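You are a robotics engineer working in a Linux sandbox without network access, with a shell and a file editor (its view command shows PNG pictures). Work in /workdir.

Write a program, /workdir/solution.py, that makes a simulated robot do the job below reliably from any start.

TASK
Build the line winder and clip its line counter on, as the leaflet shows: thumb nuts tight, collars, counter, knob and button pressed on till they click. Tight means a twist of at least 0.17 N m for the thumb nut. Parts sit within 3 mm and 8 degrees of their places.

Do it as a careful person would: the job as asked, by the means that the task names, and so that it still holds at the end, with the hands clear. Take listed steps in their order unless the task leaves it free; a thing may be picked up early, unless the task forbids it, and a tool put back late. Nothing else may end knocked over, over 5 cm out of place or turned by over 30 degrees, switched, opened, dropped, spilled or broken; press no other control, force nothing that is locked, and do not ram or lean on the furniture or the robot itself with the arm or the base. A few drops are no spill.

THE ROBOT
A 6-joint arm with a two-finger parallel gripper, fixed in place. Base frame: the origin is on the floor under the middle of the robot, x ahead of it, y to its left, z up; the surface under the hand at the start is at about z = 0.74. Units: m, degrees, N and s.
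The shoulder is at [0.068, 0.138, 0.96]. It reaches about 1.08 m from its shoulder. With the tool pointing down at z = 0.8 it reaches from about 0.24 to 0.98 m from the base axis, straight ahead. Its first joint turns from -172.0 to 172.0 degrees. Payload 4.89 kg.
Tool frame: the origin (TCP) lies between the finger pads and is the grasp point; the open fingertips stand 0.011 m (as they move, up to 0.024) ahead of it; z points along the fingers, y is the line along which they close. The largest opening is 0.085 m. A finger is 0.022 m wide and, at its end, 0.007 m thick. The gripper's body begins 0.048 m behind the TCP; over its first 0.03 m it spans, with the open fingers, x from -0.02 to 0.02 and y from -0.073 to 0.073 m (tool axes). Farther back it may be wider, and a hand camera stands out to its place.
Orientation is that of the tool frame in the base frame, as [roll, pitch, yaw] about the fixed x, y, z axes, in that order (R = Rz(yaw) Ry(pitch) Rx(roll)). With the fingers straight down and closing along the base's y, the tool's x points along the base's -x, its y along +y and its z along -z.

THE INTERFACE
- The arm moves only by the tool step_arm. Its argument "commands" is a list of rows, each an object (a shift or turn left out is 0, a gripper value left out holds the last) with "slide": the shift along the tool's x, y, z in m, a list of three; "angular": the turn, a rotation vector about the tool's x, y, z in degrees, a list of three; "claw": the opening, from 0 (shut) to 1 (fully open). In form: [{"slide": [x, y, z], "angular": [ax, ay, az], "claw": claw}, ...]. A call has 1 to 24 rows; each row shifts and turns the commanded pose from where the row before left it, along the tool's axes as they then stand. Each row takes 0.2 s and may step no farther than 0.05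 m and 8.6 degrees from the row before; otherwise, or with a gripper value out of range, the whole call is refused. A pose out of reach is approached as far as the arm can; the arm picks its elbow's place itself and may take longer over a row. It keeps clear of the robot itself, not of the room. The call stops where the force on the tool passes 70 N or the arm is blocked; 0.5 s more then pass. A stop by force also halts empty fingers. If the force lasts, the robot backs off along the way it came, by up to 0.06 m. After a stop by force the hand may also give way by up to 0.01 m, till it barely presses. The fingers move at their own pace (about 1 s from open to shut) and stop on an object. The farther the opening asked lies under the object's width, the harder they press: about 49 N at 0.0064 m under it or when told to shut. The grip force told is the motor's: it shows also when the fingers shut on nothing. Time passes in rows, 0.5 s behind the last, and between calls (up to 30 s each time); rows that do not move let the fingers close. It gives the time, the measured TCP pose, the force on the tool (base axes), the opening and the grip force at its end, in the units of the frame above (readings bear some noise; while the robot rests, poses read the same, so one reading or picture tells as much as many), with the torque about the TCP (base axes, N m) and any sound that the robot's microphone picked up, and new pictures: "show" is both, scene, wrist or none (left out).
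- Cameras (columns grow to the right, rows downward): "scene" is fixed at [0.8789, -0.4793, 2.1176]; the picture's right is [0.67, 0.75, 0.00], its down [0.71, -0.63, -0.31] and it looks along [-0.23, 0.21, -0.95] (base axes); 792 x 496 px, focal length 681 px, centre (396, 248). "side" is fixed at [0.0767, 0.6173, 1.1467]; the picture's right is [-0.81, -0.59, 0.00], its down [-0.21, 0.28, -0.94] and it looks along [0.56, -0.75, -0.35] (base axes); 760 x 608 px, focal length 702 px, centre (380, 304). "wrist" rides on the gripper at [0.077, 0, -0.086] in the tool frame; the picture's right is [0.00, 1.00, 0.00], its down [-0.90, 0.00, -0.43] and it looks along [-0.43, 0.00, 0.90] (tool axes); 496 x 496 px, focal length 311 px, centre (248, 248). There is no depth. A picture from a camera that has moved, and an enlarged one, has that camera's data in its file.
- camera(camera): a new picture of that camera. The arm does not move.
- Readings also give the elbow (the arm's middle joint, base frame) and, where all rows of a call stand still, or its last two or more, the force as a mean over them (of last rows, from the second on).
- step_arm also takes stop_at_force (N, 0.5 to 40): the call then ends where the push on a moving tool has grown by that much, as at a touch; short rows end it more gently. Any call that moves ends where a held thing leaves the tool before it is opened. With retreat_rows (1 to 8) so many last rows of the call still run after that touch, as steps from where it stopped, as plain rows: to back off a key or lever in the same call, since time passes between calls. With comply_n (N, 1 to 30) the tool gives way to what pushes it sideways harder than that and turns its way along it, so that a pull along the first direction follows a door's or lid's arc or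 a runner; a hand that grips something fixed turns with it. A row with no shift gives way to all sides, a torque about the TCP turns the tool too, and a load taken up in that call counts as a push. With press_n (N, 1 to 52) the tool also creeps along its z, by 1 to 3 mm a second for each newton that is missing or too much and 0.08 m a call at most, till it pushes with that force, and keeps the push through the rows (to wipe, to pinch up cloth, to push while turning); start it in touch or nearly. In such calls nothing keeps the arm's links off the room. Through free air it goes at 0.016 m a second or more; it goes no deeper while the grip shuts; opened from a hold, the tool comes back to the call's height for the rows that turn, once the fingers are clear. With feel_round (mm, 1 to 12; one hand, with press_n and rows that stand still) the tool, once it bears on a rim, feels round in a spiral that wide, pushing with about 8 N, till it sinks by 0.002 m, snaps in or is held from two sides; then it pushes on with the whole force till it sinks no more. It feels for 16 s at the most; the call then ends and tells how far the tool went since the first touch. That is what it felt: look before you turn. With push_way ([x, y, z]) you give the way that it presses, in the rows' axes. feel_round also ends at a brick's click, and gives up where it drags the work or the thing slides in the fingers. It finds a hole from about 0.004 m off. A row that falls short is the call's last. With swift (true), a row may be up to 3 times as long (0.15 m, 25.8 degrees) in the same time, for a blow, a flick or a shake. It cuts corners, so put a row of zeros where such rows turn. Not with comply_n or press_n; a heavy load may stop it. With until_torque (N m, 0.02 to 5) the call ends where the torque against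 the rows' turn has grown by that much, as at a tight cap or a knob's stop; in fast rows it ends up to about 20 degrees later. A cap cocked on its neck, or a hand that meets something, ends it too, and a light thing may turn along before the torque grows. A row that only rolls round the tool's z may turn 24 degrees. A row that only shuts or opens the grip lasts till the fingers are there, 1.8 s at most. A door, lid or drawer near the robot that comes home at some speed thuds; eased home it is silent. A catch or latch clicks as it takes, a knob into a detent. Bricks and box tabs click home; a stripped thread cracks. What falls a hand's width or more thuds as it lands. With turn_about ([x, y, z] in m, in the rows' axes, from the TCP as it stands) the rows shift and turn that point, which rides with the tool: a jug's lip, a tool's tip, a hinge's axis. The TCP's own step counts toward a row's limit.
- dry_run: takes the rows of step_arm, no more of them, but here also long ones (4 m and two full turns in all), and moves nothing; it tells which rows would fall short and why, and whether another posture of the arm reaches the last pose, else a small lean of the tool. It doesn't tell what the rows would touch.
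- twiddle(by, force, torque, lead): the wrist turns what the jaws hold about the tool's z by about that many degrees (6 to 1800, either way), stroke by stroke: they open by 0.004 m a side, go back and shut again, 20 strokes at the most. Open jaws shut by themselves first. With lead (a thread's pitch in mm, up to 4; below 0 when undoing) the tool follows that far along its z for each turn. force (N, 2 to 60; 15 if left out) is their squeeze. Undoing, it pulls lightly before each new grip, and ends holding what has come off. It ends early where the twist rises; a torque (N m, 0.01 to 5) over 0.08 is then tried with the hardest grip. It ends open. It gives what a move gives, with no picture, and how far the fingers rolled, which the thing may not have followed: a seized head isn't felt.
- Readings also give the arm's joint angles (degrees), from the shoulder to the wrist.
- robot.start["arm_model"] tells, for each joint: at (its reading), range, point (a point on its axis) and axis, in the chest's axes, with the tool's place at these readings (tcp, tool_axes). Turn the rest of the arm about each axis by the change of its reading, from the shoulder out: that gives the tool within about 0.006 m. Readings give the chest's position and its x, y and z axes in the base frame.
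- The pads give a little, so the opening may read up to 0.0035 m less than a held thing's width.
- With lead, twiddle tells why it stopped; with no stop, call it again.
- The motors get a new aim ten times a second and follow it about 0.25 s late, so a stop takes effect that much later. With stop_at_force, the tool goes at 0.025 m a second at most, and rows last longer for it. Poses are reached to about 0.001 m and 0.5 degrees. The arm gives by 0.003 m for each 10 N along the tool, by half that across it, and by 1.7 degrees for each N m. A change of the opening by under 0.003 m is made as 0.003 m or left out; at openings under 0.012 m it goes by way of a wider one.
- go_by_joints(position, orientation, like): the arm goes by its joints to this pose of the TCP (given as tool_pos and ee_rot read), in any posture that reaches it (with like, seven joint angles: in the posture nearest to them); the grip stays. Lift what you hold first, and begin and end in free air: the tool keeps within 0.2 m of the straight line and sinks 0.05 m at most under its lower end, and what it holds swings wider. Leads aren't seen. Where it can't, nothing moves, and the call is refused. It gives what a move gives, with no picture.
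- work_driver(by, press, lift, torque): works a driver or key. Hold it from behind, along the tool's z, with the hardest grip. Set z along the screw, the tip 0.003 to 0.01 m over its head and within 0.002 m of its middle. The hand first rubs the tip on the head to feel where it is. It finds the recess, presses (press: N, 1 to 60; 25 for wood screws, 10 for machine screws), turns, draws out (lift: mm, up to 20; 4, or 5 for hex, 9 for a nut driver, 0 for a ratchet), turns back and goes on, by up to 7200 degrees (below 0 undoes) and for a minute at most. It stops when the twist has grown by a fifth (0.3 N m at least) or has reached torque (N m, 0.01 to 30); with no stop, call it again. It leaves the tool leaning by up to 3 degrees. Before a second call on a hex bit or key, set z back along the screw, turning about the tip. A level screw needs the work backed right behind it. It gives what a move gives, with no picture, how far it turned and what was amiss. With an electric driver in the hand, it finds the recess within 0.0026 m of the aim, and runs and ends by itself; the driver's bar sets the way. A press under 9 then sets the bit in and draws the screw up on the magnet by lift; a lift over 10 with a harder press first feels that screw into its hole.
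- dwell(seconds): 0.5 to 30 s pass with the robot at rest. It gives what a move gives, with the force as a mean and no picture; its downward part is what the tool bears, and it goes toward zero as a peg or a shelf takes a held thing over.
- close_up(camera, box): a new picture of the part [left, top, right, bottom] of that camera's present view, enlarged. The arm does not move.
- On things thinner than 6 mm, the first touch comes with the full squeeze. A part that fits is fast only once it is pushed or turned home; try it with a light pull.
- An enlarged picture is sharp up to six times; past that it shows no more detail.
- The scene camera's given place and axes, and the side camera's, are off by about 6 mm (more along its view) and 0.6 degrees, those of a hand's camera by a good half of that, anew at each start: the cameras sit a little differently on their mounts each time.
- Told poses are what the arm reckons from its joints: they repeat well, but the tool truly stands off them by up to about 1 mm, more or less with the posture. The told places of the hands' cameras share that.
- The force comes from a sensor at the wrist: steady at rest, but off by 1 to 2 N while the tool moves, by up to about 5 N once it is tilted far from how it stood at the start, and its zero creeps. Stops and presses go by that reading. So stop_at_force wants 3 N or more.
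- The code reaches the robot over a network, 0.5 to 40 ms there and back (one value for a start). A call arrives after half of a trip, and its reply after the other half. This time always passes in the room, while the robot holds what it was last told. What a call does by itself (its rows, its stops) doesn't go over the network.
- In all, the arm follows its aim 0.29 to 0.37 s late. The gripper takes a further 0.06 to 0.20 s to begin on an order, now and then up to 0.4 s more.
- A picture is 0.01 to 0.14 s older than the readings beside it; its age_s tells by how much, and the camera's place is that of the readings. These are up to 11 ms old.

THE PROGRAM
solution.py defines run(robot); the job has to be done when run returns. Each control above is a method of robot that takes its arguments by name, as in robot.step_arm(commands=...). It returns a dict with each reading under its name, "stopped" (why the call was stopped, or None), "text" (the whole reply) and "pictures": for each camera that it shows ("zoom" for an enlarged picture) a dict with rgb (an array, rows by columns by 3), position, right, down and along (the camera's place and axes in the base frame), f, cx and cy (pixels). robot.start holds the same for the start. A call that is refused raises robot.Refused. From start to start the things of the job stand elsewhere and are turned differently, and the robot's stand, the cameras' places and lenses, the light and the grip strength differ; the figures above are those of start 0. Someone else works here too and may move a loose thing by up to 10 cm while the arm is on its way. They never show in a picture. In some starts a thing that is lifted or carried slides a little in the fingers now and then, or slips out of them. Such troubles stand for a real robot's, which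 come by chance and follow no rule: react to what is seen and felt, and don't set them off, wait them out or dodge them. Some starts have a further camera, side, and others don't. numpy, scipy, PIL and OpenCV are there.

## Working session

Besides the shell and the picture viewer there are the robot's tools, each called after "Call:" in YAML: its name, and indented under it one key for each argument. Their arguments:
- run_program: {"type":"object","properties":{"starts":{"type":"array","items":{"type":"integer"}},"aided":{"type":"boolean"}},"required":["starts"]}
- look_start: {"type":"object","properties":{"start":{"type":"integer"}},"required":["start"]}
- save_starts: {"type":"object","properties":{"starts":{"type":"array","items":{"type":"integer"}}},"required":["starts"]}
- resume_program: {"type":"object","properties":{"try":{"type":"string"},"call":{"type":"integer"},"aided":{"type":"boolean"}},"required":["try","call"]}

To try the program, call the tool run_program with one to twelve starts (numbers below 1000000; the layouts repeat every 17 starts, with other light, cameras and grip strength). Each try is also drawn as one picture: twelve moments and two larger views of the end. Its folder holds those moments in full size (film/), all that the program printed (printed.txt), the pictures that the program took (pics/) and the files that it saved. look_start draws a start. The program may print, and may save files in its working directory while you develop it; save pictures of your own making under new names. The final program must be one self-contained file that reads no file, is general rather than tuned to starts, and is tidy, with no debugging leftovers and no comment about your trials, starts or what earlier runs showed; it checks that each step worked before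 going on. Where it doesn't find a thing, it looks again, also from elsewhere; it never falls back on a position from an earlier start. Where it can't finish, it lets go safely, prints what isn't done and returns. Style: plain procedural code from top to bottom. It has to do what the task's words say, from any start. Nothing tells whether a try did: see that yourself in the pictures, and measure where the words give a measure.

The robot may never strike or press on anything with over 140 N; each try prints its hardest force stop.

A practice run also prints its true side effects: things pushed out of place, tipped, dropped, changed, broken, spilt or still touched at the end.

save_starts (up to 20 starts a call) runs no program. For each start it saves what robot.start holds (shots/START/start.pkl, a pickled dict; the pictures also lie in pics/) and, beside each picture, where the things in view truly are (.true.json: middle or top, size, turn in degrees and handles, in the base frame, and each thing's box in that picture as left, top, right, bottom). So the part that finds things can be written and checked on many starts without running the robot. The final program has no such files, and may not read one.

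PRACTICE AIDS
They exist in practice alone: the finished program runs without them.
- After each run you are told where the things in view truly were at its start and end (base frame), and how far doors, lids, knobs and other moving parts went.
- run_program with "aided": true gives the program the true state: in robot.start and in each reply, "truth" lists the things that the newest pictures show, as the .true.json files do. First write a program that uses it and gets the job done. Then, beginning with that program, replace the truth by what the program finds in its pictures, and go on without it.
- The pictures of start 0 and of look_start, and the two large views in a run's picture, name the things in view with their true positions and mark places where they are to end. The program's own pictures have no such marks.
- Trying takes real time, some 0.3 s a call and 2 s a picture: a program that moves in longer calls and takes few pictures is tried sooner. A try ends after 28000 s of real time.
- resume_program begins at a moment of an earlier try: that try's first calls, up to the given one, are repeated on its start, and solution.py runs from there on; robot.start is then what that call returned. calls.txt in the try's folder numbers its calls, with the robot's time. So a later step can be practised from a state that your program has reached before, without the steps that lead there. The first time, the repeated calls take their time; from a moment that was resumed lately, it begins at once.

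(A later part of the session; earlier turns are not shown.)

```bash
cd /workdir && cat src/d_vision.py src/e_base.py
```

```text
# ---------------------------------------------------------------- seeing

def as_view(picture, on_hand=True):
    """A picture with its camera's pose, prepared for finding edges."""
    told = shift(*np.array(picture["position"]) * 1000)
    told[:3, :3] = Rotation.from_matrix(np.array([picture["right"], picture["down"], picture["along"]]).T).as_matrix()
    rgb = np.asarray(picture["rgb"], np.float32)
    tones = cv2.GaussianBlur(np.log(rgb + 25), (0, 0), 0.9)
    grain = float(np.median(np.linalg.norm(np.gradient(tones, axis=1), axis=2)))
    hand = [(tool() @ pose, shape) for pose, shape in hand_bodies(opening())[:-1]] if on_hand else []
    return dict(told=told, pose=told @ state["lens"] if on_hand else told, f=picture["f"], rgb=rgb, tones=tones,
                centre=np.array([picture["cx"], picture["cy"]]) - 0.5, grain=grain, hand=hand,
                heeded=np.ones(rgb.shape[:2], np.float32))


def pixels(view, points):
    local = carry(inv(view["pose"]), points)
    return view["centre"] + view["f"] * local[..., :2] / np.maximum(local[..., 2:], 1.0)


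def rays(view, spots):
    flat = (np.asarray(spots, float) - view["centre"]) / view["f"]
    return np.concatenate([flat, np.ones_like(flat[..., :1])], -1) @ view["pose"][:3, :3].T


def on_level(view, spots, height):
    way, eye = rays(view, spots), view["pose"][:3, 3]
    return eye + way * (height - eye[2]) / np.minimum(way[..., 2:], -1e-3)


def photo(points=None):
    """A picture from the hand camera: the whole view, or enlarged to the given points."""
    robot = state["robot"]
    if points is not None:
        spots = pixels(dict(state["wrist"], pose=tool() @ CAMERA), points)
        size = 2 * state["wrist"]["centre"][0] + 1
        low, high = np.clip(spots.min(0), 0, size), np.clip(spots.max(0), 0, size)
        half = int(max((high - low).max() / 2 + 8, size / 12 + 1))
        if half < 0.45 * size:
            u, v = np.clip((low + high) / 2, half, size - half).astype(int).tolist()
            return as_view(robot.close_up(camera="wrist", box=[u - half, v - half, u + half, v + half])["pictures"]["zoom"])
    return as_view(robot.camera(camera="wrist")["pictures"]["wrist"])


def corners(shape, pose, margin=0.0):
    low, high = bounds(shape)
    return carry(pose, list(itertools.product(*zip(low - margin, high + margin))))


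def visible_edges(shape, pose, view, blockers, spacing=4.0):
    """The model's edge points that the view shows: where they are, their pixels, their normals in the picture."""
    eye = view["pose"][:3, 3]
    scale = view["f"] / max(norm(pose[:3, 3] - eye), 60)
    points, directions = outline(shape, carry(inv(pose), eye), max(0.7, spacing / scale))
    points, ahead = carry(pose, points), carry(pose, points + 0.05 * directions)
    spots = pixels(view, points)
    along = pixels(view, ahead) - spots
    length = np.linalg.norm(along, axis=1)
    keep = (spots > 3).all(1) & (spots < np.array(view["rgb"].shape[1::-1]) - 4).all(1) & (length > 0.005 * scale)
    keep[keep] = ~hidden([(pose, shape)] + blockers, points[keep], eye)
    keep[keep] = ~hidden(view["hand"], points[keep], eye, 0.6)
    return points[keep], spots[keep], (along[keep] / length[keep, None])[:, ::-1] * (1, -1)


def in_sight(name, pose, stand):
    """The share of a part at a pose that no other thing hides from the hand camera, with the tool at a stand."""
    return 1 - hidden(bodies((name,)), carry(pose, skin(shape_of(name), 8)), (stand @ CAMERA)[:3, 3]).mean()


def edge_strength(view, slope):
    return np.clip((slope - 1.5 * view["grain"]) / (0.035 + view["grain"]), 0, 1)


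def edge_matches(shape, pose, view, blockers, reach):
    """For each visible edge point the picture's edges beside it: their offsets in mm and their strengths."""
    points, spots, normals = visible_edges(shape, pose, view, blockers)
    if len(points) < 8:
        return None
    sight = points - view["pose"][:3, 3]
    pixel_size = (sight @ view["pose"][:3, 2])[:, None] / view["f"]
    steps = np.arange(-1 - (span := int(max(4, reach / np.median(pixel_size)))), span + 2)
    tangents, profile = normals[:, ::-1] * (1, -1), 0
    for aside in (-1.5, 0, 1.5):
        grid = ((spots + aside * tangents)[:, None] + normals[:, None] * steps[:, None]).astype(np.float32)
        profile += cv2.remap(view["tones"], grid[..., 0], grid[..., 1], cv2.INTER_LINEAR,
                             borderMode=cv2.BORDER_REPLICATE) / 3
    slope = np.linalg.norm(np.gradient(profile, axis=1), axis=2)
    before, at, after = slope[:, :-2], slope[:, 1:-1], slope[:, 2:]
    peak = (at > before) & (at >= after)
    offsets = steps[1:-1] + peak * 0.5 * (before - after) / np.minimum(before - 2 * at + after, -1e-6)
    strength = peak * edge_strength(view, at) * np.sqrt(at / (at.max(1, keepdims=True) + 1e-9))
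    planes = np.cross(rays(view, spots), rays(view, spots + tangents))
    planes /= np.linalg.norm(planes, axis=1, keepdims=True)
    per_pixel = ((rays(view, spots + normals) - rays(view, spots)) * planes).sum(1, keepdims=True) * view["f"] * pixel_size
    return dict(points=points, planes=planes, offsets=offsets * per_pixel, strength=strength,
                pixel=float(np.median(pixel_size)))


def leverage(match, pivot):
    """How each edge point moves across its edge for a shift and a turn about the pivot frame."""
    planes = match["planes"] @ pivot[:3, :3]
    return np.hstack([planes, np.radians(np.cross(carry(inv(pivot), match["points"]), planes))])


def solve_edges(matches, levers, so_far, slack, reach):
    """The step that brings the edge points onto picture edges, held back by a prior; and the share that fits."""
    step, prior = np.zeros(len(slack)), np.diag(1 / np.square(slack))
    for width in np.array([0.6, 0.45, 0.35, 0.25, 0.2]) * reach:
        normal, pull, fits = prior.copy(), -prior @ so_far, []
        for match, lever in zip(matches, levers):
            blur = max(width, 0.7 * match["pixel"])
            miss = match["offsets"] - (lever @ step)[:, None]
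            likely = match["strength"] * np.exp(-0.5 * (miss / blur) ** 2)
            fits.append((match["strength"] * (np.abs(miss) < max(0.45, 1.1 * match["pixel"]))).max(1))
            likely = likely / (likely.sum(1, keepdims=True) + 0.15) / (6 * blur ** 2)
            normal += (lever * likely.sum(1, keepdims=True)).T @ lever
            pull += lever.T @ (likely * match["offsets"]).sum(1)
        step = np.linalg.solve(normal, pull)
    return step, float(np.concatenate(fits).mean())


def refine(shape, pose, views, slack, blockers=(), pivot=None, reaches=(3, 1.8, 1.1, 0.8)):
    """Fit a model's pose to the views. slack: how far it may be off along and about the pivot frame's axes."""
    pivot = shift(*pose[:3, 3]) if pivot is None else pivot
    twist, fit = np.zeros(6), 0.0
    for reach in reaches:
        matches = [edge_matches(shape, nudged(pose, twist, pivot), view, list(blockers), reach) for view in views]
        matches = [match for match in matches if match]
        if not matches:
            return pose, 0.0
        levers = [leverage(match, pivot @ shift(*twist[:3])) for match in matches]
        step, fit = solve_edges(matches, levers, twist, np.array(slack, float), reach)
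        twist = twist + step
    return nudged(pose, twist, pivot), fit


def edge_maps(view, shrink):
    """The strength of the picture's edges in each of eight directions, at a coarser scale."""
    if shrink not in view.setdefault("maps", {}):
        tones = cv2.resize(view["tones"], None, fx=1 / shrink, fy=1 / shrink, interpolation=cv2.INTER_AREA)
        down, right = np.gradient(tones, axis=(0, 1))
        maps = []
        for angle in np.arange(8) * np.pi / 8:
            c, s = float(np.cos(angle)), float(np.sin(angle))
            slope = np.linalg.norm(c * right + s * down, axis=2) - np.linalg.norm(c * down - s * right, axis=2)
            maps.append(cv2.GaussianBlur(np.clip(slope / (0.07 + 0.01 * shrink), 0, 1), (0, 0), 0.8))
        view["maps"][shrink] = np.array(maps) * cv2.resize(view["heeded"], tones.shape[1::-1], interpolation=cv2.INTER_AREA)
    return view["maps"][shrink]


def search(shape, poses, view, radius, blockers=(), plane=(X, Y), count=3):
    """The best few of the poses, each shifted in a plane by up to radius, by how well their edges show."""
    scale = view["f"] / norm(poses[0][:3, 3] - view["pose"][:3, 3])
    grain = max(min(radius / 14, 2), size_of(shape) / 70, 0.8, 1 / scale)
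    shrink = max(1, round(grain * scale * 0.9))
    maps = edge_maps(view, shrink)
    ticks = np.arange(-int(radius / grain), int(radius / grain) + 1) * grain
    shifts = np.array([a * plane[0] + b * plane[1] for a in ticks for b in ticks if np.hypot(a, b) <= radius])
    results = []
    for pose in poses:
        points, _, normals = visible_edges(shape, pose, view, list(blockers), 2.5 * shrink)
        if len(points) < 8:
            continue
        every = len(points) // (130 if len(shifts) < 2000 else 60) + 1
        points, normals = points[::every], normals[::every]
        layer = np.round(np.arctan2(normals[:, 1], normals[:, 0]) * 8 / np.pi).astype(int) % 8
        spots = ((pixels(view, points + shifts[:, None]) + 0.5) / shrink).astype(int)
        u, v = np.clip(spots[..., 0], 0, maps.shape[2] - 1), np.clip(spots[..., 1], 0, maps.shape[1] - 1)
        scores = (maps[layer, v, u] * ((u == spots[..., 0]) & (v == spots[..., 1]))).mean(1)
        results.append((scores.max(), moved(pose, shifts[scores.argmax()])))
    best = []
    for _, pose in sorted(results, key=lambda result: -result[0]):
        if all(apart(pose, other)[0] > 6 or apart(pose, other)[1] > 20 for other in best):
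            best.append(pose)
        if len(best) == count:
            break
    return best


def silhouette(view, solids, swell=0.0):
    """The pixels that the (pose, shape) bodies cover."""
    mask = np.zeros(view["rgb"].shape[:2], np.uint8)
    back = inv(view["pose"])
    for pose, shape in solids:
        for axis, centre, half, role in shape:
            if role != MARK:
                points = carry(pose, skin([(axis, centre, half + swell, role)], half.max() / 3))
                points = points[carry(back, points)[:, 2] > 15]
                if len(points) > 2:
                    cv2.fillConvexPoly(mask, cv2.convexHull(np.round(pixels(view, points)).astype(np.int32)), 1)
    return mask > 0


# ---------------------------------------------------------------- finding the base

def viewpoints(target, distance, rolls=(0, 45, -45, 90, -90, 135, -135, 163, -163), slants=(15,), shares=(1, 0.85, 0.7)):
    """Tool poses that look at a point from a distance, slanting so many degrees from straight above."""
    sight = carry(turn(X, 10), Z)  # the point shows above the picture's middle, clear of the fingers
    for share, slant, roll in itertools.product(shares, slants, rolls):
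        pose = rolled(target, -Z, roll) @ turn(Y, 15.5 - slant)
        pose = moved(pose, target - carry(pose @ CAMERA, share * distance * sight))
        if (reachable(pose, 2) and room(pose, opening()) > 20
                and not hidden(bodies(), np.array([target + 30 * Z]), (pose @ CAMERA)[:3, 3]).any()):
            yield pose


def look_at(target, distance, **choices):
    """Take the camera to the first viewpoint that there is. Tells whether there was one."""
    for pose in viewpoints(np.asarray(target, float), distance, **choices):
        travel(pose)
        return True
    return False


def blue_plates(view):
    """The large blue patches within reach, the most likely first: each one's middle and its long side's heading."""
    rgb = cv2.GaussianBlur(view["rgb"], (0, 0), 1)
    blue = np.log((rgb[..., 2] + 12) / (rgb[..., 0] + 12))
    ticks = np.arange(-1100, 1100, 4.0)
    x, y = np.meshgrid(ticks, ticks)
    spots = pixels(view, np.dstack([x, y, np.full_like(x, state["bench"] + 10)])).astype(np.float32)
    plan = cv2.remap(blue, spots[..., 0], spots[..., 1], cv2.INTER_LINEAR) * (np.hypot(x, y) < 1100)
    mask = cv2.morphologyEx((plan > 0.7).astype(np.uint8), cv2.MORPH_CLOSE, np.ones((5, 5)))
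    mask = cv2.morphologyEx(mask, cv2.MORPH_OPEN, cv2.getStructuringElement(cv2.MORPH_ELLIPSE, (17, 17)))
    count, labels = cv2.connectedComponents(mask)
    plates = []
    for label in range(1, count):
        patch = labels == label
        middle, sides, heading = cv2.minAreaRect(np.float32([x[patch], y[patch]]).T)
        likeness = np.median(plan[patch]) - abs(np.log(16 * patch.sum() / 60000))
        plates.append((likeness, np.r_[middle, state["bench"]], heading + 90 * (sides[0] > sides[1])))
    return [plate[1:] for plate in sorted(plates, key=lambda plate: -plate[0])]


def base_near(place):
    """The base's pose and a picture of it, if it stands near the place."""
    for _ in range(3):
        if not look_at(place, 470, slants=(10, 25, 40)):
            return None
        view = photo()
        plates = [plate for plate in blue_plates(view) if norm(plate[0] - place) < 300]
        if not plates:
            return None
        guesses = [shift(*plates[0][0]) @ turn(Z, plates[0][1] + half + more)
                   for half in (0, 180) for more in range(-12, 13, 2)]
        fits = [refine(SHAPES["base"], guess, [view], (9, 9, 3, 0.2, 0.2, 3), reaches=(9, 6, 4, 3))
                for guess in search(SHAPES["base"], guesses, view, 45, count=4)]
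        pose, fit = max(fits, key=lambda found: found[1])
        if fit > 0.5 and norm(pose[:3, 3] - place) < 90:
            return pose, view
        place = plates[0][0]
    return None


def find_base():
    """Try the blue patches that the scene camera shows; else swing the hand camera round. Gives a picture of it."""
    places = [plate[0] for plate in blue_plates(as_view(state["robot"].start["pictures"]["scene"], False))]
    places += [carry(turn(Z, heading), (620, 0, state["bench"])) for heading in (0, 35, -35, 70, -70)]
    for place in places:
        if found := base_near(place):
            things["base"] = shift(*found[0][:2, 3], state["bench"]) @ turn(Z, rotation_of(found[0])[2])
            measure_cast(found[1])
            return found[1]
    raise Stuck("the base was not found")


def feel_bench():
    """Touch the base's plate with the fingertips: that gives the height of everything."""
    set_fingers(20)
    over = rolled(carry(things["base"], (15, -85, 22 + tip_length(20))), -Z, 0)
    travel(over)
    if follow([moved(over, -24 * Z)], stride=4, stop_at_force=4):
        raise Stuck("the base's plate was not felt")
    state["bench"] = things["base"][2, 3] = tool()[2, 3] - tip_length(opening()) - 10
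    follow([over])
    set_fingers(OPEN)


def calibrate():
    """Fit the hand camera's true seat and the base's pose together, to views of the base from all sides."""
    views = []
    for x, y, roll, distance, slant in ((-10, 0, 0, 340, 15), (10, 95, 40, 200, 35), (-45, -65, 85, 220, 20),
                                        (0, 90, 160, 200, 20), (-20, -40, 160, 300, 35), (0, 95, -80, 260, 15),
                                        (-40, -60, -160, 240, 20), (-20, 60, -120, 190, 30)):
        target = carry(things["base"], (x, y, 45 if y > 0 else 10))
        if look_at(target, distance, rolls=(roll,), slants=(slant, 25, 10)):
            views.append(photo(corners([box((0, 0, 0), (140, 140, 20))], shift(*target))))
    twist, slack = np.zeros(12), np.array([10, 10, 0.1, 0.01, 0.01, 2, 4, 4, 4, 0.5, 0.5, 0.5])
    for reach in (24, 18, 14, 10, 8, 6, 4, 3, 2, 1.5, 1.2, 1):
        base, matches, levers = nudged(things["base"], twist[:6], things["base"]), [], []
        for view in views:
            view["pose"] = view["told"] @ shift(*twist[6:9]) @ turn(twist[9:])
            if match := edge_matches(SHAPES["base"], base, view, [], reach):
                matches.append(match)
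                levers.append(np.hstack([leverage(match, base), -leverage(match, view["pose"])]))
        step, fit = solve_edges(matches, levers, twist, slack, reach)
        twist += step
    if len(views) < 4 or fit < 0.4:
        raise Stuck("the hand camera could not be calibrated")
    things["base"] = nudged(things["base"], twist[:6], things["base"])
    state["lens"] = shift(*twist[6:9]) @ turn(twist[9:])


def begin(robot):
    things.clear()
    state.update(robot=robot, reply=robot.start, hands={}, bench=740.0, held=None, grip=None, lens=np.eye(4),
                 clicked=False, balked=[], mounted=[], trails={}, sighted=[])
    state.update(aim=tool(), wrist=as_view(robot.start["pictures"]["wrist"]))
    measure_arm(robot.start)
```

```bash
cd /workdir && cat src/f_survey.py
```

```text
# ---------------------------------------------------------------- finding the parts

# Tints as (log red/green, log blue/green), and the tints of the parts that are not just grey, black or white.
TINTS = {"wood": (0.25, -0.23), "grey": (-0.02, 0.02), "brass": (0.25, -0.7), "green": (-0.3, -0.5), "red": (0.75, -0.15),
         "blue": (-0.4, 0.5)}
COLOURS = {"axle upright": ("blue",), "thumb nut": ("brass",), "brass spacer": ("brass",), "jog button": ("green",),
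           "braid spool": ("green", "grey"), "counter rail": ("red",), "drive disc": ("red",),
           "line counter": ("grey", "red"), "base": ("blue", "grey"), "leaflet": tuple(TINTS)}
RACKED = {
    "axle rack": {"braid spool": shift(2.85, 47.3, 49.7), "brake hub": shift(26.95, -26.6, 27.5),
                  "felt washer": shift(26.95, -74.6, 23.6), "brass spacer": shift(-41.05, -23.6, 15.5),
                  "axle collar": shift(-40.95, -73.6, 18.8)},
    "shaft rack": {"drive disc": shift(-23.95, -51.9, 28.5) @ turn(Z, -90), "line guide": shift(80.95, -4.95, 6),
                   "take-up spool": shift(5.75, 41, 32.9) @ turn(Z, -90),
                   "shaft collar": shift(27.65, -52.2, 17.3) @ turn(Z, -90)},
}
TURNOVERS = {"thumb nut": (0, 180), "counter rail": (0, 90, 180, 270), "tool block": (0, 180), "speed knob": (0, 180),
             "jog button": (0, 180)}  # turns about y that hardly change a part's outline
SIDES = (0, 45, -45, 90, -90), (160, -160, -135, 135, -90)  # rolls of the wrist, for looks from either side
STOPS = np.array([(-190, 230, 0), (120, 230, 0), (120, -90, 0), (-190, -90, 0), (-190, -410, 0), (120, -410, 0)])


def beyond_stops(place):
    """How far a place lies outside the ring of stops from which the bench is surveyed."""
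    return distance_to([box(STOPS.mean(0), np.ptp(STOPS, axis=0))], carry(inv(things["base"]), [place]) * (1, 1, 0))[0]


def tints_of(view):
    tones = np.log(cv2.GaussianBlur(view["rgb"], (0, 0), 1.1) + 6)
    return tones[..., ::2] - tones[..., 1:2]


def measure_cast(view):
    """The colour cast of the light and the camera, from the bench round the base."""
    rim = silhouette(view, [(things["base"], [box((-30, 0, 0), (280, 380, 1))])])
    tints = tints_of(view)[rim & ~silhouette(view, bodies() + view["hand"], 12)]
    warmth = tints[:, 0] - tints[:, 1]
    state["cast"] = np.median(tints[warmth > np.percentile(warmth, 20)], axis=0) - TINTS["wood"]


def coloured(view, *names):
    """The pixels that are nearest to one of the named tints."""
    if "colours" not in view:
        tints = tints_of(view) - state["cast"]
        view["colours"] = np.argmin([np.linalg.norm(tints - tint, axis=2) for tint in TINTS.values()], axis=0)
    return np.isin(view["colours"], [list(TINTS).index(name) for name in names])


def colours_of(name):
    return set(COLOURS.get(kind_of(name), ("grey",)))


def own_colour(view, name):
    return coloured(view, *colours_of(name))


def bare(view):
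    """The pixels that show the bare bench or the base's blue."""
    return coloured(view, "wood") | coloured(view, "blue") & silhouette(view, [(things["base"], SHAPES["base"])], 2)


def explained(view, dropped=None):
    """The pixels of the hand and of the known things. Left open are the base's tops, as a part may lie on them, and
    what has the colour of a dropped part on things of another colour."""
    def on_base(shape, swell=0.0):
        return silhouette(view, [(things["base"], shape)], swell)

    tops = (on_base([box((0, 0, 10), (184, 288, 0.1))]) & ~on_base(SHAPES["base"][1:], 3)
            | on_base([box((43, 105.1, 71.6), (82, 74, 0.1))]) & ~on_base(SHAPES["base"][2:], 1.5))
    known = on_base(SHAPES["base"], 2) & ~tops | silhouette(view, bodies(("base",)), 1.5)
    if dropped:
        unlike = [name for name in things if not colours_of(name) & colours_of(dropped)]
        similar = silhouette(view, bodies(unlike + ["base"]), 1.5) | on_base(SHAPES["base"][1:], 2) & ("base" not in unlike) & ~tops
        known &= similar | ~own_colour(view, dropped)
    return known | silhouette(view, view["hand"], 3)


def fit_leaflet(pose, views):
    return refine(SHAPES["leaflet"], pose, views, (15, 15, 0.1, 0.1, 0.1, 3), bodies(("leaflet",)), reaches=(16, 11, 8, 5))[0]


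def find_leaflet(views):
    """The leaflet leans behind the base, in the hand's way: find the sheet that hides the bench, with bench before it."""
    base, lean = things["base"], turn(Y, 28.6)
    sheet = carry(lean, list(itertools.product([0], range(-200, 201, 25), (15, 60, 110))))
    apron = np.array([(-15, y, 0) for y in range(-200, 201, 25)])
    points, weights = np.vstack([sheet, apron]), np.r_[np.ones(len(sheet)), np.full(len(apron), -3)]
    places = carry(base, list(itertools.product(range(90, 240, 10), range(-260, 300, 15), [0])))
    yaws = [turn(Z, rotation_of(base)[2] + yaw) for yaw in range(-24, 25, 3)]
    if look_at(carry(base, (130, -20, 0)), 480, rolls=(163, -163, 135, -135, 90, -90), slants=(25, 40)):
        views = views + [photo()]
    scores = np.zeros((len(yaws), len(places)))
    for view in views:
        votes = np.pad(np.where(coloured(view, "wood"), -1, 1) * ~silhouette(view, bodies() + view["hand"], 6), 1)
        for row, yaw in zip(scores, yaws):
            spots = np.clip(pixels(view, places[:, None] + carry(yaw, points)) + 1.5, 0, len(votes) - 1).astype(int)
            row += votes[spots[..., 1], spots[..., 0]] @ weights / np.abs(weights).sum() / len(views)
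    yaw, place = np.unravel_index(scores.argmax(), scores.shape)
    if scores.max() > 0.4:
        things["leaflet"] = fit_leaflet(shift(*places[place]) @ yaws[yaw] @ lean, views)
        report("leaflet", "", views[-1], SHAPES["leaflet"], things["leaflet"], scores.max(), [], base, base)


@functools.cache
def model_of(name):
    """A thing's shape; a rack's includes the parts that it holds."""
    shape = list(shape_of(name))
    for part, pose in RACKED.get(name, {}).items():
        for axis, centre, half, role in SHAPES[part]:
            turned = np.abs(pose[:3, :3])
            shape.append((None if axis is None else turned[:, axis].argmax(), carry(pose, centre), turned @ half, role))
    return shape


@functools.cache
def resting(name, leaning=False):
    """The ways in which a thing can rest on a flat top, with its middle over the origin; its own way up first.

    With leaning, also the ways between them."""
    points, middle = surface_of(name), balance_of(model_of(name))
    faces, downs = [], [-Z]
    if name not in RACKED:
        tips = [turn(axis, angle)[:3, :3] for axis in (X, Y, Z) for angle in (-12, 12)]
        for *face, depth in sorted(ConvexHull(points - middle).equations, key=lambda face: -face[3]):
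            if min(((points - middle) @ tip @ face).max() for tip in tips) > -depth - 0.1:
                faces.append(np.array(face))
    if leaning:
        faces += [unit(face) for face in itertools.product((0, 1, -1, 2, -2), repeat=3) if any(face)]
    for face in faces:
        if (alike(name)[:, :3, :3] @ face @ np.transpose(downs)).max() < np.cos(np.radians(20 if leaning else 25)):
            downs.append(face)
    poses = []
    for down in downs:
        pose = turn(unit(np.cross(down, -Z) + 1e-6 * X), angle_between(down, -Z))
        low, high = carry(pose, points).min(0), carry(pose, points).max(0)
        poses.append((moved(pose, -np.r_[(low + high)[:2] / 2, low[2]]), high - low))
    return poses


def headings(name, rest, spacing):
    """A resting pose turned all round the vertical, in steps that move the thing's ends by about spacing."""
    if abs(rest[2, 1 if name in RINGS else 2]) > 0.99 and (name in RINGS or kind_of(name) in ROUND):
        return [rest]
    return [turn(Z, yaw) @ rest for yaw in np.arange(0, 360, np.clip(115 * spacing / size_of(model_of(name)), 3, 12))]


def likeness(view, name, pose, seen):
    """How well a thing at a pose accounts for the colours in and round its outline, among the seen pixels."""
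    solid, own, covered = [(pose, model_of(name))], own_colour(view, name), ~bare(view)
    inside, around = silhouette(view, solid) & seen, silhouette(view, solid, 7) & seen
    if (inside & own).sum() < 0.25 * max(inside.sum(), 1):
        return 0.0
    return (inside & covered).sum() / (inside | around & covered & own).sum()


def footing(view, spot):
    """The height of the top that a pixel shows: the motor's, the base's plate, a rack's, or else the bench."""
    for name, number in [("base", 1), ("base", 0)] + [(rack, 0) for rack in RACKED if rack in things]:
        _, centre, half, _ = SHAPES[name][number]
        level = state["bench"] + centre[2] + half[2]
        if (np.abs(carry(inv(things[name]), on_level(view, spot, level + 5)) - centre)[:2] < half[:2]).all():
            return level
    return state["bench"]


def identify(whole, patch, names, dropped=None):
    """Enlarge a patch of a picture and fit each of the named things to it. Gives (score, name, pose) of the best."""
    spots = np.argwhere(patch)[:, ::-1]
    middle, hull = (spots.min(0) + spots.max(0)) / 2, cv2.convexHull(spots.astype(np.int32))[:, 0]
    levels = {footing(whole, spot) for spot in ([middle, *(hull + middle) / 2] if dropped else [middle])}
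    outskirts = on_level(whole, hull, min(levels))
    view = photo(corners([box((0, 0, 0), np.ptp(outskirts, axis=0))], shift(*(outskirts.min(0) + outskirts.max(0)) / 2), 12))
    best, others, seen = (0.0, None, None), [] if dropped else bodies(), ~explained(view, dropped)
    for name, level in itertools.product(names, levels):
        shape, extent = model_of(name), norm(np.ptp(on_level(whole, hull, level), axis=0))
        for number, (rest, size) in enumerate(resting(name)[:None if dropped else 3 if name == "line counter" else 1]):
            place = np.r_[on_level(whole, middle, level + min(size[2] / 2, 20))[:2], level]
            radius = 6 + 0.1 * extent + 0.5 * abs(extent - norm(size))
            tilt = 1.5 if number else 0.1
            for guess in search(shape, [moved(pose, place) for pose in headings(name, rest, 5.2)], view, radius, others, count=2):
                pose, fit = refine(shape, guess, [view], (5, 5, 0.2, tilt, tilt, 6), others, reaches=(6, 4, 2.5, 1.5, 1))
                score = fit * likeness(view, name, pose, seen) ** 2 * (0.9 if number else 1)
                best = max(best, (score, name, pose), key=lambda one: one[0])
    if best[1]:
        report("identify", best[1], view, model_of(best[1]), best[2], best[0], others, things["base"], things["base"])
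    return best


def missing():
    """The things that have not been found, one of each kind."""
    racks = [rack for rack in RACKED if rack not in things]
    names = [step[0] for step in STEPS if step[0] not in things and not any(step[0] in RACKED[rack] for rack in racks)]
    return racks + list({kind_of(name): name for name in reversed(names)}.values())


def forget(name, likely=None):
    """A part has to be found again: round where it was last, or at a likely pose."""
    say("forget", name)
    state["trails"][name] = things.pop(name), likely


def patches(view, further=0, dropped=None):
    """What the picture shows besides the bench and the known things: (pixels, area, place), the largest first."""
    strange = cv2.morphologyEx((~bare(view) & ~explained(view, dropped)).astype(np.uint8), cv2.MORPH_OPEN, np.ones((4, 4)))
    count, labels, _, middles = cv2.connectedComponentsWithStats(strange)
    fringe = cv2.dilate(silhouette(view, view["hand"], 3).astype(np.uint8), np.ones((5, 5))) > 0
    fringe[[0, -1]] = fringe[:, [0, -1]] = True
    found = []
    for label in range(1, count):
        patch, place = labels == label, on_level(view, middles[label], state["bench"])
        sight = place - view["pose"][:3, 3]
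        if not (patch & fringe).any() and angle_between(sight, -Z) < 50 and beyond_stops(place) < 220 + further:
            depth = sight @ view["pose"][:3, 2]
            found.append((patch, patch.sum() * (depth / view["f"]) ** 2 * depth / norm(sight), place))
    return sorted(found, key=lambda one: -one[1])


def suits(view, patch, area, name):
    """Whether a patch has about the colour and the size of a thing."""
    sides = np.sort(np.ptp(bounds(model_of(name)), axis=0))
    return (patch & own_colour(view, name)).sum() > 0.25 * patch.sum() and 0.25 * sides[0] < area / sides[1] < 2.2 * sides[2]


def note(name, pose):
    """Note where a thing is. A rack brings its parts along, and nothing else can stand where they do."""
    for part, place in RACKED.get(name, {}).items():
        for other in [other for other in things if apart(things[other], pose @ place)[0] < 30 and other != name]:
            del things[other]
        things[part] = pose @ place
    things[name] = pose


def review():
    """Take a picture from where the hand is, and note the missing things that it shows."""
    view = photo()
    tried, left = np.zeros(view["rgb"].shape[:2], bool), patches(view)
    while left:
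        patch, area, _ = left.pop(0)
        names = [name for name in missing() if suits(view, patch, area, name)]
        if names and (patch & tried).sum() < 0.8 * patch.sum():
            score, name, pose = identify(view, patch, names)
            if score > (0.48 if name in RACKED else 0.33):
                note(name, pose)
                left = patches(view)
            else:
                tried |= patch
    return view


def survey():
    """Look all round the base, and note the parts that lie there."""
    views = [review() for stop in STOPS if look_at(carry(things["base"], stop), 480, slants=(5, 20, 35))]
    if "leaflet" in things:
        things["leaflet"] = fit_leaflet(things["leaflet"], views)


# ---------------------------------------------------------------- finding a part again

def by_colour(name, place, distance, rolls, further):
    """Look at a place for patches in the colour of a part. Gives the poses at which it may lie."""
    if not look_at(place, distance, slants=(5, 20, 35), rolls=rolls):
        return []
    view, found = photo(), []
    for patch, area, _ in sorted(patches(view, further, name), key=lambda one: norm(one[2] - place)):
        if suits(view, patch, area, name) and len(found) < 5 and all(one[0] < 0.55 for one in found):
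            found.append(identify(view, patch, [name], name))
    return [pose for score, _, pose in sorted(found, key=lambda one: -one[0])[:2] if score > 0.12]


def by_edges(name, host, rolls):
    """Comb a rack or the base, where a part's colour may not stand out, for its edges. Gives the likeliest poses."""
    shape, plate = shape_of(name), SHAPES[host][:1]
    top = carry(things[host], (0, 0, bounds(plate)[1][2]))
    if not look_at(top, 380, slants=(10, 25, 40), rolls=rolls):
        return []
    view, others = photo(corners(plate, things[host], 25)), bodies()
    view["heeded"][silhouette(view, bodies((host,)) + view["hand"], 1.5)] = 0
    found = []
    for rest, _ in resting(name):
        for guess in search(shape, [moved(pose, top) for pose in headings(name, rest, 7)], view, size_of(plate) / 2, count=4):
            pose, fit = refine(shape, guess, [view], (5, 5, 1, 4, 4, 6), (), reaches=(6, 4, 2.5, 1.5))
            if clearance(carry(pose, skin(shape, 6))) > -8:
                found.append((fit, pose))
    found.sort(key=lambda one: -one[0])
    if found:
        report("comb", name, view, shape, found[0][1], found[0][0], others, things["base"], things["base"])
    places = [middle_of(shape, pose) for _, pose in found]
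    return [pose for n, (fit, pose) in enumerate(found) if fit > 0.4 and all(norm(places[n] - other) > 15 for other in places[:n])][:2]


def near_sightings(name):
    """Poses at which a part may lie, from looks round where it was last."""
    if name not in state["trails"]:
        return
    last, likely = state["trails"][name]
    if likely is not None and norm((last - likely)[:2, 3]) < 60:
        yield likely
    place = np.r_[last[:2, 3], state["bench"]]
    gaps = {host: distance_to(SHAPES[host], carry(inv(things[host]), [place]))[0] for host in ("base", *RACKED) if host in things}
    for rolls in SIDES:
        yield from by_colour(name, place, 330, rolls, 150)
    for rolls, host in itertools.product(SIDES, sorted(gaps, key=gaps.get)):
        if gaps[host] < 150:
            yield from by_edges(name, host, rolls)


def wide_sightings(name):
    """Poses at which a part may lie, from looks all round the base."""
    last = state["trails"].get(name, [things["base"]])[0][:3, 3]
    for stop in sorted(carry(things["base"], STOPS), key=lambda stop: norm(stop - last)):
        yield from by_colour(name, stop, 480, SIDES[0] + SIDES[1], 0)


def far_sightings(name):
    """Poses at which a part may lie, from looks from the other side and farther out."""
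    for stop in [*STOPS * 1.5, *((-400, y, 0) for y in (-400, -100, 200))]:
        yield from by_colour(name, carry(things["base"], stop), 400, SIDES[1] + SIDES[0], 350)


def two_views(name, pose):
    """Enlarged pictures of a part from two places side by side; none if the hand can't get there."""
    shape, pairs, views = shape_of(name), [], []
    for slants, side in (((25, 10), 55), ((40,), 55), ((25, 10, 40), 30)):
        stands = viewpoints(middle_of(shape, pose), 180 + size_of(shape), slants=slants, shares=(1, 1.3))
        pairs = pairs or [pair for pair in ([stand @ shift(0, -side, 0), stand @ shift(0, side, 0)] for stand in stands)
                          if all(reachable(stand, 2) and room(stand, OPEN) > 15 for stand in pair)]
    for stand in max(pairs, key=lambda pair: min(0.8, *(in_sight(name, moved(pose, 4 * Z), one) for one in pair)), default=[]):
        travel(stand)
        views.append(photo(corners(shape, pose, 18)))
    return views


def right_way_up(name, pose, views):
    """Of a pose and those turned over that look much like it, the one whose edges show best. Holes count most."""
    shape, others, found = shape_of(name) + 3 * [piece for piece in shape_of(name) if piece[3] == MARK], bodies(), []
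    pivot = pose @ shift(*balance_of(shape))
    for angle in TURNOVERS.get(kind_of(name), (0,)):
        turned, fit = refine(shape, nudged(pose, (0, 0, 0, 0, angle, 0), pivot), views, (2, 2, 2, 1, 1, 1), others, pivot, (3, 1.5, 1))
        count = sum(len(visible_edges(shape, turned, view, others)[0]) for view in views)
        found.append(((fit - 0.45) * count, fit, turned))
    say("   ways up", [(round(a), round(b, 2)) for a, b, _ in found])
    return max(found, key=lambda one: one[0])[2]


def make_out(name, sighted):
    """Look at a part from two sides to see how it lies: as sighted, or higher up or leaning. Gives the fit and the pose."""
    shape, others = shape_of(name), bodies()
    middle, size = middle_of(shape, sighted), size_of(shape)
    if not (views := two_views(name, sighted)):
        return 0.0, None
    pose, fit = refine(shape, sighted, views, (3, 3, 0.7, 0.7, 0.7, 4), others, shift(*middle), (4, 2.5, 1.5, 1))
    found, sight = [(fit + 0.06, pose)], unit(middle - views[0]["pose"][:3, 3])
    report("as sighted", name, views[0], shape, pose, fit, others, things["base"], things["base"])
    if fit < 0.75:
        guesses = [turned for rest, _ in resting(name, True) for turned in headings(name, rest, 10)]
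        guesses = [moved(guess, middle - middle_of(shape, guess)) for guess in guesses]
        for guess in [sighted] + search(shape, guesses, views[0], 10 + size / 8, count=12):
            for guess in search(shape, [guess], views[1], 25, plane=(sight, 0 * sight)):
                pose, fit = refine(shape, guess, views, (3, 3, 3, 10, 10, 10), others, shift(*middle_of(shape, guess)),
                                   (3 + size / 20, 4, 2.5, 1.5, 1))
                found.append((fit, pose))
    for fit, pose in sorted(found, key=lambda one: -one[0]):
        if -4.5 < clearance(carry(pose, surface_of(name))) < 10 and in_sight(name, pose, tool()) > 0.3:
            if kind_of(name) in TURNOVERS and fit > 0.5:
                pose = right_way_up(name, pose, views)
            report("made out", name, views[1], shape, pose, fit, others, things["base"], things["base"])
            return fit, moved(pose, Z * max(0, state["bench"] - carry(pose, surface_of(name))[:, 2].min()))
    return 0.0, None


def find(name):
    """Look for a part near by, then ever farther. A doubtful find has to wait, and so has one that led nowhere before."""
    set_fingers(OPEN)
    best = 0.0, None
    for sightings, enough in ((near_sightings, 0.66), (wide_sightings, 0.55), (far_sightings, 0.7)):
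        for sighted in sightings(name):
            fit, pose = make_out(name, sighted)
            if pose is not None:
                fit -= 0.06 * sum(apart(pose, other)[0] < 5 for other in state["sighted"])
                best = max(best, (fit, pose), key=lambda one: one[0])
            if best[0] > 0.72:
                break
        if best[0] > enough:
            things[name] = best[1]
            state["sighted"].append(best[1])
            return
    raise Stuck(f"the {name} was not found")
```

```bash
cd /workdir && cat src/g_grip.py; cat dev/build.sh dev/res.sh dev/x7.py dev/x8.py dev/hooks.py dev/lg.sh dev/ed.py
```

```text
# ---------------------------------------------------------------- gripping

# Where the pads may pinch a part: the middle between them, the axis they close along, the width there,
# and how far past that middle the fingertips should reach.
PINCHES = {
    "axle upright": [((0, 0, 48), X, 31.7, 14), ((0, -60, 57.9), X, 7.8, 7), ((0, -25, 57.9), Z, 7.8, 7)]
                    + [((x, 0, 3.9), axis, width, 7) for x in (-42, 42) for axis, width in ((Y, 35.6), (Z, 7.8))],
    "thumb nut": [((0, 0, 10), X, 23.6, 7.5), ((0, 0, 7.2), Z, 14.5, 4.5)],
    "brake hub": [((0, 0, 0), X, 43.7, 13), ((0, 0, 12), Y, 11.5, 4.5)],
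    "felt washer": [((0, 0, 0), X, 35.4, 11)],
    "braid spool": [((0, y, 0), X, 74, 14) for y in (0, 14, -14)] + [((0, 0, 30), Y, 53.8, 7)],
    "brass spacer": [((0, 0, 0), X, 19.7, 5), ((0, 0, 2), Y, 17.5, 4.5)],
    "axle collar": [((0, 0, 0), X, 26.8, 8), ((0, 0, 5), Y, 13.8, 4.5)],
    "drive disc": [((0, 0, 0), X, 45.5, 13), ((0, 0, 12), Y, 9.8, 4.5)],
    "take-up spool": [((0, 0, 0), X, 21.9, 13), ((0, 25, 0), X, 55.2, 8), ((0, 0, 16), Y, 53.8, 7)],
    "shaft collar": [((0, 0, 0), X, 22.8, 6), ((0, 0, 3), Y, 13.9, 4.5)],
    "counter rail": [((0, y, 8), X, 21.7, 6) for y in (0, 20, -20, 40, -40, 58, -58)]
                    + [((x, y, 6.8), Z, 13.6, 3) for x in (8, -8) for y in (30, -30, 55, -55)],
    "counter shoe": [((0, 0, 6.5), Y, 41.7, 4.5), ((0, 0, 18), Y, 15.6, 5), ((0, 0, 18), X, 9.6, 5),
                     ((0, 16, 6.5), X, 25.7, 4.5), ((0, -16, 6.5), X, 25.7, 4.5), ((0, 0, 10.6), Z, 21.3, 3)],
    "line counter": [((5, 0, 33), Y, 35.6, 12), ((0.2, 0, 33), X, 48.6, 12)],
    "tool block": [((0, 0, 8), X, 23.7, 6), ((0, 0, 8), Y, 37.7, 6), ((0, 0, 6.85), Z, 13.7, 1.5)],
    "line guide": [((0, 0, z), axis, width, depth) for z in (34, 22, 10) for axis, width, depth in ((Y, 7.9, 11), (X, 13.8, 8))],
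    "speed knob": [((0, 0, 8), X, 21.2, 5.5), ((0, 0, 8.2), Z, 16.4, 3)],
    "jog button": [((0, 0, 6.5), X, 16.3, 4.5), ((0, 0, 6), Z, 12.1, 3)],
}
RINGS = ("brake hub", "felt washer", "braid spool", "brass spacer", "axle collar", "drive disc", "take-up spool",
         "shaft collar")
ROUND = ("thumb nut", "speed knob", "jog button")
STEEP = -0.52  # the most that the tool's z may rise


@functools.cache
def alike(name):
    """The turns that leave a part looking the same."""
    if name in RINGS:
        return np.array([turn(Z, half) @ turn(Y, angle) for half in (0, 180) for angle in range(0, 360, 15)])
    step = 15 if kind_of(name) in ROUND else 180 if name in ("counter rail", "tool block", "line guide") else 360
    return np.array([turn(Z, angle) for angle in range(0, 360, step)])


@functools.cache
def surface_of(name):
    return skin(model_of(name), 40 if name in RACKED else 4)


@functools.cache
def grips(name):
    """Ways to hold a part: (its pose in the tool's frame, its width, how much less firm it is than the best)."""
    ways = []
    for rank, (middle, closing, width, deepest) in enumerate(PINCHES[kind_of(name)]):
        depths = [deepest] + [depth for depth in (10, 7, 4.5, 3, 1.5) if depth < deepest]
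        spins = closing[1] and name in RINGS or closing[2] and kind_of(name) in ROUND
        tilts = [0] if spins else range(-90, 91, 15) if name in RINGS else range(-165, 181, 15)
        for tilt, side, depth, aside in itertools.product(tilts, (1, -1), depths, (0, 4, -4, 7, -7, 9.5, -9.5)):
            pointing = carry(turn(closing, tilt), X if closing[2] else -Z)
            hand = frame(middle, np.cross(side * closing, pointing), pointing) @ shift(aside, 0, depth - tip_length(width))
            ways.append((inv(hand), width, 20 * np.sqrt(rank) + 40 / depth + aside ** 2 / 6))
    return ways


def ranked(name, poses, lean=0):
    """The grips that suit a part at all the poses, firm ones with an upright tool first. The pads may lean against it."""
    ways = []
    for grip, width, cost in grips(name):
        middle = shift(0, 0, tip_length(width) - 6)
        grip = middle @ turn(X, lean) @ inv(middle) @ grip
        rises = np.array([(pose[2, :3] @ alike(name)[:, :3, :3] @ grip[2, :3]).min() for pose in poses])
        if rises.max() < STEEP:
            slants = np.degrees(np.arccos(np.minimum(-rises, 1)))
            ways.append((cost + (slants / 4 + slants ** 2 / 400).sum(), grip, width + abs(lean) / 6))
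    return [way[1:] for way in sorted(ways, key=lambda way: way[0])]


def gap_for(width):
    return min(OPEN, width + 7)


def strain(pose):
    return angle_between(pose[:3, 2], -Z) + abs(posture(pose)[1]) / 40


def stances(name, pose, grip, width):
    """The tool poses within reach that have the part at a pose, the most upright and least rolled first."""
    tools = pose @ alike(name) @ inv(grip)
    tools = tools[tools[:, 2, 2] < STEEP]
    tools = tools[(tools[:, 2, :3] @ hand_points(width).T).min(1) + tools[:, 2, 3] > state["bench"] + 1]
    return sorted((pose for pose in tools if reachable(pose, 2)), key=strain)


def fits(name, pose, width, back):
    """Whether the hand has room at a tool pose, shut and open, and can draw back from there by the given steps."""
    return (room(pose, gap_for(width), (name,)) > 1 and room(pose, width, (name,)) > 1
            and all(reachable(moved(pose, step)) and room(moved(pose, step), gap_for(width), (name,)) > 1 for step in back))


def holdable(name, grip, width):
    """Whether nothing but the pads touches the part."""
    points = carry(inv(grip), hand_points(width))
    return distance_to(shape_of(name), points).min() > -0.8


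def pick_pose(name, grip, width):
    """A tool pose that has a grip on a part where it lies, other than those at which the hand was balked."""
    for pose in stances(name, things[name], grip, width):
        if (all(apart(pose, other)[0] > 2.5 or apart(pose, other)[1] > 10 for other in state["balked"])
                and fits(name, pose, width, (-25 * pose[:3, 2], -60 * pose[:3, 2], 30 * Z))):
            return pose
    return None


def shorts(name):
    """How far before the seat the hand may stop: a ring can be pushed the rest of the way."""
    return (0, 3, 6, 9, 12, 15, 20) if name in RINGS else (0,)


def seat_pose(name, seat, way, run_in, grip, width):
    """A tool pose that has the part at its seat."""
    back = (-way * run_in / 2, -way * (run_in + 10), 25 * Z)
    for short, pose in itertools.product(shorts(name), stances(name, seat, grip, width)):
        if short <= max(0, run_in - 7) and fits(name, moved(pose, -way * short), width, back):
            return pose
    return None


def plan_grip(name, seat, way, run_in):
    """The plainest grip that suits the part both where it lies and at its seat."""
    for grip, width in ranked(name, [things[name], seat]):
        if (pick := pick_pose(name, grip, width)) is not None and holdable(name, grip, width):
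            if (place := seat_pose(name, seat, way, run_in, grip, width)) is not None:
                return grip, width, pick, place
    return None


def free_places():
    """Places on the bench in front of the base, those with the most room first."""
    places = [carry(things["base"], (x, y, 0)) for x in (-200, -260) for y in range(-360, 241, 50)]
    others = bodies((state["held"],))

    def merit(place):
        nearest = min(distance_to(shape, carry(inv(pose), [place + 5 * Z]))[0] for pose, shape in others)
        return min(nearest, 120) - abs(norm((place - state["arm"]["root"])[:2]) - 520) / 8

    return sorted(places, key=merit, reverse=True)


def tilt_of(name, pose):
    """How far a part is from its own way up."""
    return min(angle_between((pose @ same)[:3, 2], Z) for same in alike(name))


def rests(name):
    """The ways to set a part down, the most upright first."""
    return sorted((rest for rest, _ in resting(name) if not 1 < tilt_of(name, rest) < 75), key=lambda rest: round(tilt_of(name, rest)))


def release(name, rest, grip, width):
    """How to hold the tool over the origin so that the part, let go, comes to a given rest; at need it tips the last bit."""
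    points = carry(grip, surface_of(name))
    centre = carry(grip, balance_of(shape_of(name)))
    down = max(alike(name)[:, :3, :3] @ -rest[2, :3] @ grip[:3, :3].T, key=lambda one: one[2])
    axis, slant = unit(np.cross(down, Z) + 1e-6 * X), angle_between(down, Z)
    for tip in (0, 12, 24, 36):
        way, further = carry(turn(axis, tip), down), carry(turn(axis, tip + 10), down)
        if tip and ((points - centre) @ further).max() <= ((points - centre) @ way).max():
            break
        foot = (points @ way).max()
        fingers = max((hand_points(width) @ way).max(), (hand_points(gap_for(width)) @ way).max()) + 1.5
        if slant - tip < 56 and fingers - foot < 5:
            pose = turn(X, 180) @ turn(axis, slant - tip)
            return moved(pose, (0, 0, max(foot, fingers)) - carry(pose, centre) * (1, 1, 0))
    return None


def rest_pose(name, rest, grip, width, place):
    """A tool pose at which to let go of the part over a place, so that it comes to a given rest."""
    if (over := release(name, rest, grip, width)) is None:
        return None
    poses = sorted((shift(*place) @ turn(Z, yaw) @ over for yaw in range(0, 360, 30)), key=strain)
    return next((pose for pose in poses if reachable(pose, 4) and fits(name, pose, width, (-40 * pose[:3, 2], 30 * Z))), None)


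def plan_aside(name):
    """The grip that takes a part to a free place and leaves it most upright; at need its pads lean against the part."""
    place = free_places()[0]
    for lean in (0, 10, -10, 20, -20):
        ways = ranked(name, [things[name]], lean)
        picks = functools.cache(lambda n: pick_pose(name, *ways[n]))
        for rest, (n, (grip, width)) in itertools.product(rests(name), enumerate(ways)):
            if (release(name, rest, grip, width) is not None and picks(n) is not None
                    and holdable(name, grip, width + abs(lean) / 4) and rest_pose(name, rest, grip, width, place) is not None):
                return grip, width, picks(n)
    raise Stuck(f"the {name} can't be gripped where it lies")


#!/bin/bash
# usage: build.sh [devscript]
cd /workdir
if [ -n "$1" ]; then cat src/*.py dev/hooks.py "$@" > solution.py; else cat src/*.py > solution.py; fi
python3 -c "import ast;ast.parse(open('/workdir/solution.py').read())" && wc -l solution.py
cat src/*.py dev/hooks.py > dev/sol.py
#!/bin/bash
# res.sh run call last   |  res.sh none
cd /workdir
if [ "$1" = none ]; then f=None; else f="'$(cd runs; ls $1/ck_$(printf %04d $2)_* | tail -1)'"; fi
sed -i "s|^CK, LAST.*|CK, LAST = $f, ${3:-20}|" dev/x7.py; dev/build.sh dev/x7.py; grep ^CK dev/x7.py
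def dev_run(robot):
    robot = Spy(robot); t0 = _time.process_time()
    try:
        if CK: restore(robot, '/workdir/runs/' + CK)
        else:
            begin(robot); find_leaflet([find_base()]); feel_bench(); calibrate(); checkpoint('cal'); survey()
            say('missing', missing(), 'cpu', round(_time.process_time() - t0))
        for step in STEPS[:LAST]:
            if step[0] in state['mounted']: continue
            checkpoint(step[0]); mount(*step); say('DONE', step[0], state['reply']['time'], 'cpu', round(_time.process_time() - t0))
        checkpoint('end')
        look_at(carry(things['base'], (0, 0, 30)), 330, rolls=(160, -160, 135, -135), slants=(35,)); photo()
    except Stuck as e: say('STUCK', e); print('STUCK', e)
    stand_clear()
    print('mounted', len(state['mounted']))
run = dev_run
CK, LAST = None, 20
# drop injection: each part is let go once somewhere along its carry
import random, traceback
INJ = dict(left=None, done=set(), truth=None)
_drive = drive
def drive(rows, **options):
    name = state["held"]
    if name and name in INJ['want'] and not options and any('slide' in r for r in rows):
        if INJ['left'] is None:
            INJ['left'] = INJ['rng'].randint(1, 30)
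        if INJ['left'] <= len(rows) or 'host' in INJ:
            k = min(INJ['left'], len(rows)) - 1
            rows = [dict(r) for r in rows[:k + 3]]
            rows[k]['claw'] = min(1, (state['width'] + 14) / OPEN)
            INJ['want'].discard(name); INJ['left'] = None; INJ.pop('host', 0)
            state['reply'] = state['robot'].step_arm(commands=rows)
            state['aim'] = tool(); say('INJECT', name, brief(tool(), things['base']))
            raise Lost
        INJ['left'] -= len(rows)
    return _drive(rows, **options)
_sight_host = sight_host
def sight_host(name, *a):
    if name in INJ['want']: INJ['host'] = 1
    return _sight_host(name, *a)
def dev_run(robot):
    robot = Spy(robot); t0 = _time.process_time()
    INJ['rng'] = random.Random(int(robot.start['pictures']['wrist']['rgb'].sum()) + SEED)
    INJ['want'] = set()
    try:
        if CK: restore(robot, '/workdir/runs/' + CK)
        else:
            begin(robot); find_leaflet([find_base()]); feel_bench(); calibrate(); checkpoint('cal'); survey()
            say('missing', missing(), 'cpu', round(_time.process_time() - t0))
        failed = []
        for step in STEPS[:LAST]:
            if step[0] in state['mounted']: continue
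            if step[1] in failed or kind_of(step[0]) == 'thumb nut' and ('counter rail' if step[0][-1] > '2' else 'axle upright') in failed: failed.append(step[0]); continue
            checkpoint(step[0]); INJ['want'] = {step[0]} if INJ['rng'].random() < SHARE else set(); INJ['left'] = None; INJ.pop('host', 0)
            try:
                mount(*step); say('DONE', step[0], state['reply']['time'], 'cpu', round(_time.process_time() - t0))
            except Exception as e:
                say('STUCK', step[0], repr(e), '' if isinstance(e, Stuck) else traceback.format_exc()); print('STUCK', e); failed.append(step[0])
                INJ['want'] = set(); stand_clear()
        checkpoint('end')
        for place, d in ((carry(things['base'], (0, 0, 30)), 330), (things['axle rack'][:3, 3], 250), (things['shaft rack'][:3, 3], 250)):
            look_at(place, d, rolls=(160, -160, 135, -135, 0), slants=(25,)); photo()
    except Stuck as e: say('STUCK', e); print('STUCK', e)
    stand_clear()
    print('mounted', len(state['mounted']))
run = dev_run
CK, LAST = None, 20
SEED, SHARE = 2, 1.0

# ================= DEV HOOKS =================
import pickle, time as _time, os, sys
np.set_printoptions(precision=2, suppress=True, linewidth=160)
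DEV = dict(calls=0, pics=0, n=0)

class Spy:
    def __init__(self, robot):
        self._r = robot; self.start = robot.start; self.Refused = robot.Refused
    def __getattr__(self, name):
        f = getattr(self._r, name)
        def g(**kw):
            DEV['calls'] += 1
            r = f(**kw)
            DEV['pics'] += len(r.get('pictures') or {})
            with open('log.txt', 'a') as o:
                k = {a: (b if a != 'commands' else len(b)) for a, b in kw.items()}
                t = r.get('text', '')
                o.write(f"[{DEV['calls']}] {name} {k}\n" + ('' if name in ('camera', 'close_up') else '    ' + t.replace('\n', ' | ') + '\n'))
            return r
        return g

def log(*a):
    with open('log.txt', 'a') as o:
        print('##', *a, file=o)

def say(*a):
    a = [round(float(x), 2) if isinstance(x, float) else x for x in a]
    print(f"[{DEV['calls']}]", *a, file=open("say.txt", "a")); log(*a)

def checkpoint(label):
    keep = {k: v for k, v in state.items() if k not in ('robot', 'reply', 'hands')}
    pickle.dump((keep, dict(things), DEV['calls']), open(f"ck_{DEV['calls']:04d}_{label.replace(' ', '_')}.pkl", 'wb'))

def restore(robot, path):
    keep, th, DEV['calls'] = pickle.load(open(path, 'rb'))
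    state.update(keep); things.clear(); things.update(th)
    state.update(robot=robot, reply=robot.start, hands={}, mounted=list(state['mounted']), balked=[])

def brief(pose, ref=None):
    p = pose if ref is None else inv(ref) @ pose
    return f"{p[:3, 3]} {rotation_of(p)}"

def overlay(view, items, label, blockers=()):
    img = np.ascontiguousarray(np.clip((view['rgb'] / 255) ** 0.75 * 255, 0, 255).astype(np.uint8)[..., ::-1])
    cols = [(0, 255, 255), (255, 0, 255), (0, 255, 0), (255, 255, 0)]
    for i, (shape, pose) in enumerate(items):
        _, spots, _ = visible_edges(shape, pose, view, list(blockers), 6)
        for u, v in spots:
            cv2.circle(img, (int(round(u * 16)), int(round(v * 16))), 12, cols[i % 4], -1, cv2.LINE_AA, 4)
    DEV['n'] += 1
    cv2.putText(img, f"{DEV['calls']} {label}", (4, 14), 0, 0.45, (255, 255, 255), 1)
    os.makedirs('ov', exist_ok=True)
    cv2.imwrite(f"ov/{DEV['calls']:04d}_{DEV['n']:03d}_{label.split(':')[0].replace(' ', '_')}.jpg", img)

def slim(view):
    return dict({k: v for k, v in view.items() if k not in ('tones', 'maps', 'rgb')}, rgb=view['rgb'].astype(np.uint8))

def fat(view):
    rgb = view['rgb'].astype(np.float32)
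    return dict(view, rgb=rgb, tones=cv2.GaussianBlur(np.log(rgb + 25), (0, 0), 0.9))

_photo = photo
def photo(points=None):
    view = _photo(points)
    os.makedirs('views', exist_ok=True)
    pickle.dump(dict(slim(view), tool=tool(), opening=opening()), open(f"views/{DEV['calls']:04d}.pkl", 'wb'))
    DEV['view'] = view
    return view

def report(what, name, view, shape, pose, fit, others, before, pivot=None):
    pivot = shift(*before[:3, 3]) if pivot is None else pivot
    d = inv(pivot) @ pose @ inv(before) @ pivot
    say(what, name, 'fit %.2f' % fit, brief(d))
    overlay(view, [(shape, pose)], f"{what} {name}: {fit:.2f}", others)
#!/bin/bash
# lg.sh run lo hi : compact log
awk -v a=$2 -v b=$3 '/^\[[0-9]+\]/{n=substr($1,2)+0} n>=a && n<=b' /workdir/runs/$1/log.txt | sed 's/| joint angles.*chest axes[^|]*//; s/| ft_torque[^|]*//; s/| mean force[^|]*//; s/; the commanded pose.*//; s/tool_pos: //; s/ee_rot: //; s/grip_width/w/; s/grasp_force/gf/; s/step_arm {.commands.:/s{/' | awk '/^\[/{printf "%s%s",(NR>1?"\n":""),$0; next} /^##/{printf "\n%s",$0; next} {printf "%s",$0}' | cut -c1-${4:-230}; echo
def sub(path, old, new):
    s = open(path).read()
    assert s.count(old) == 1, (path, old[:60], s.count(old))
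    open(path, 'w').write(s.replace(old, new))
def cut(path, start, end, new):
    s = open(path).read()
    i = s.index(start); j = s.index(end, i) if end else len(s)
    open(path, 'w').write(s[:i] + new + s[j:])
```

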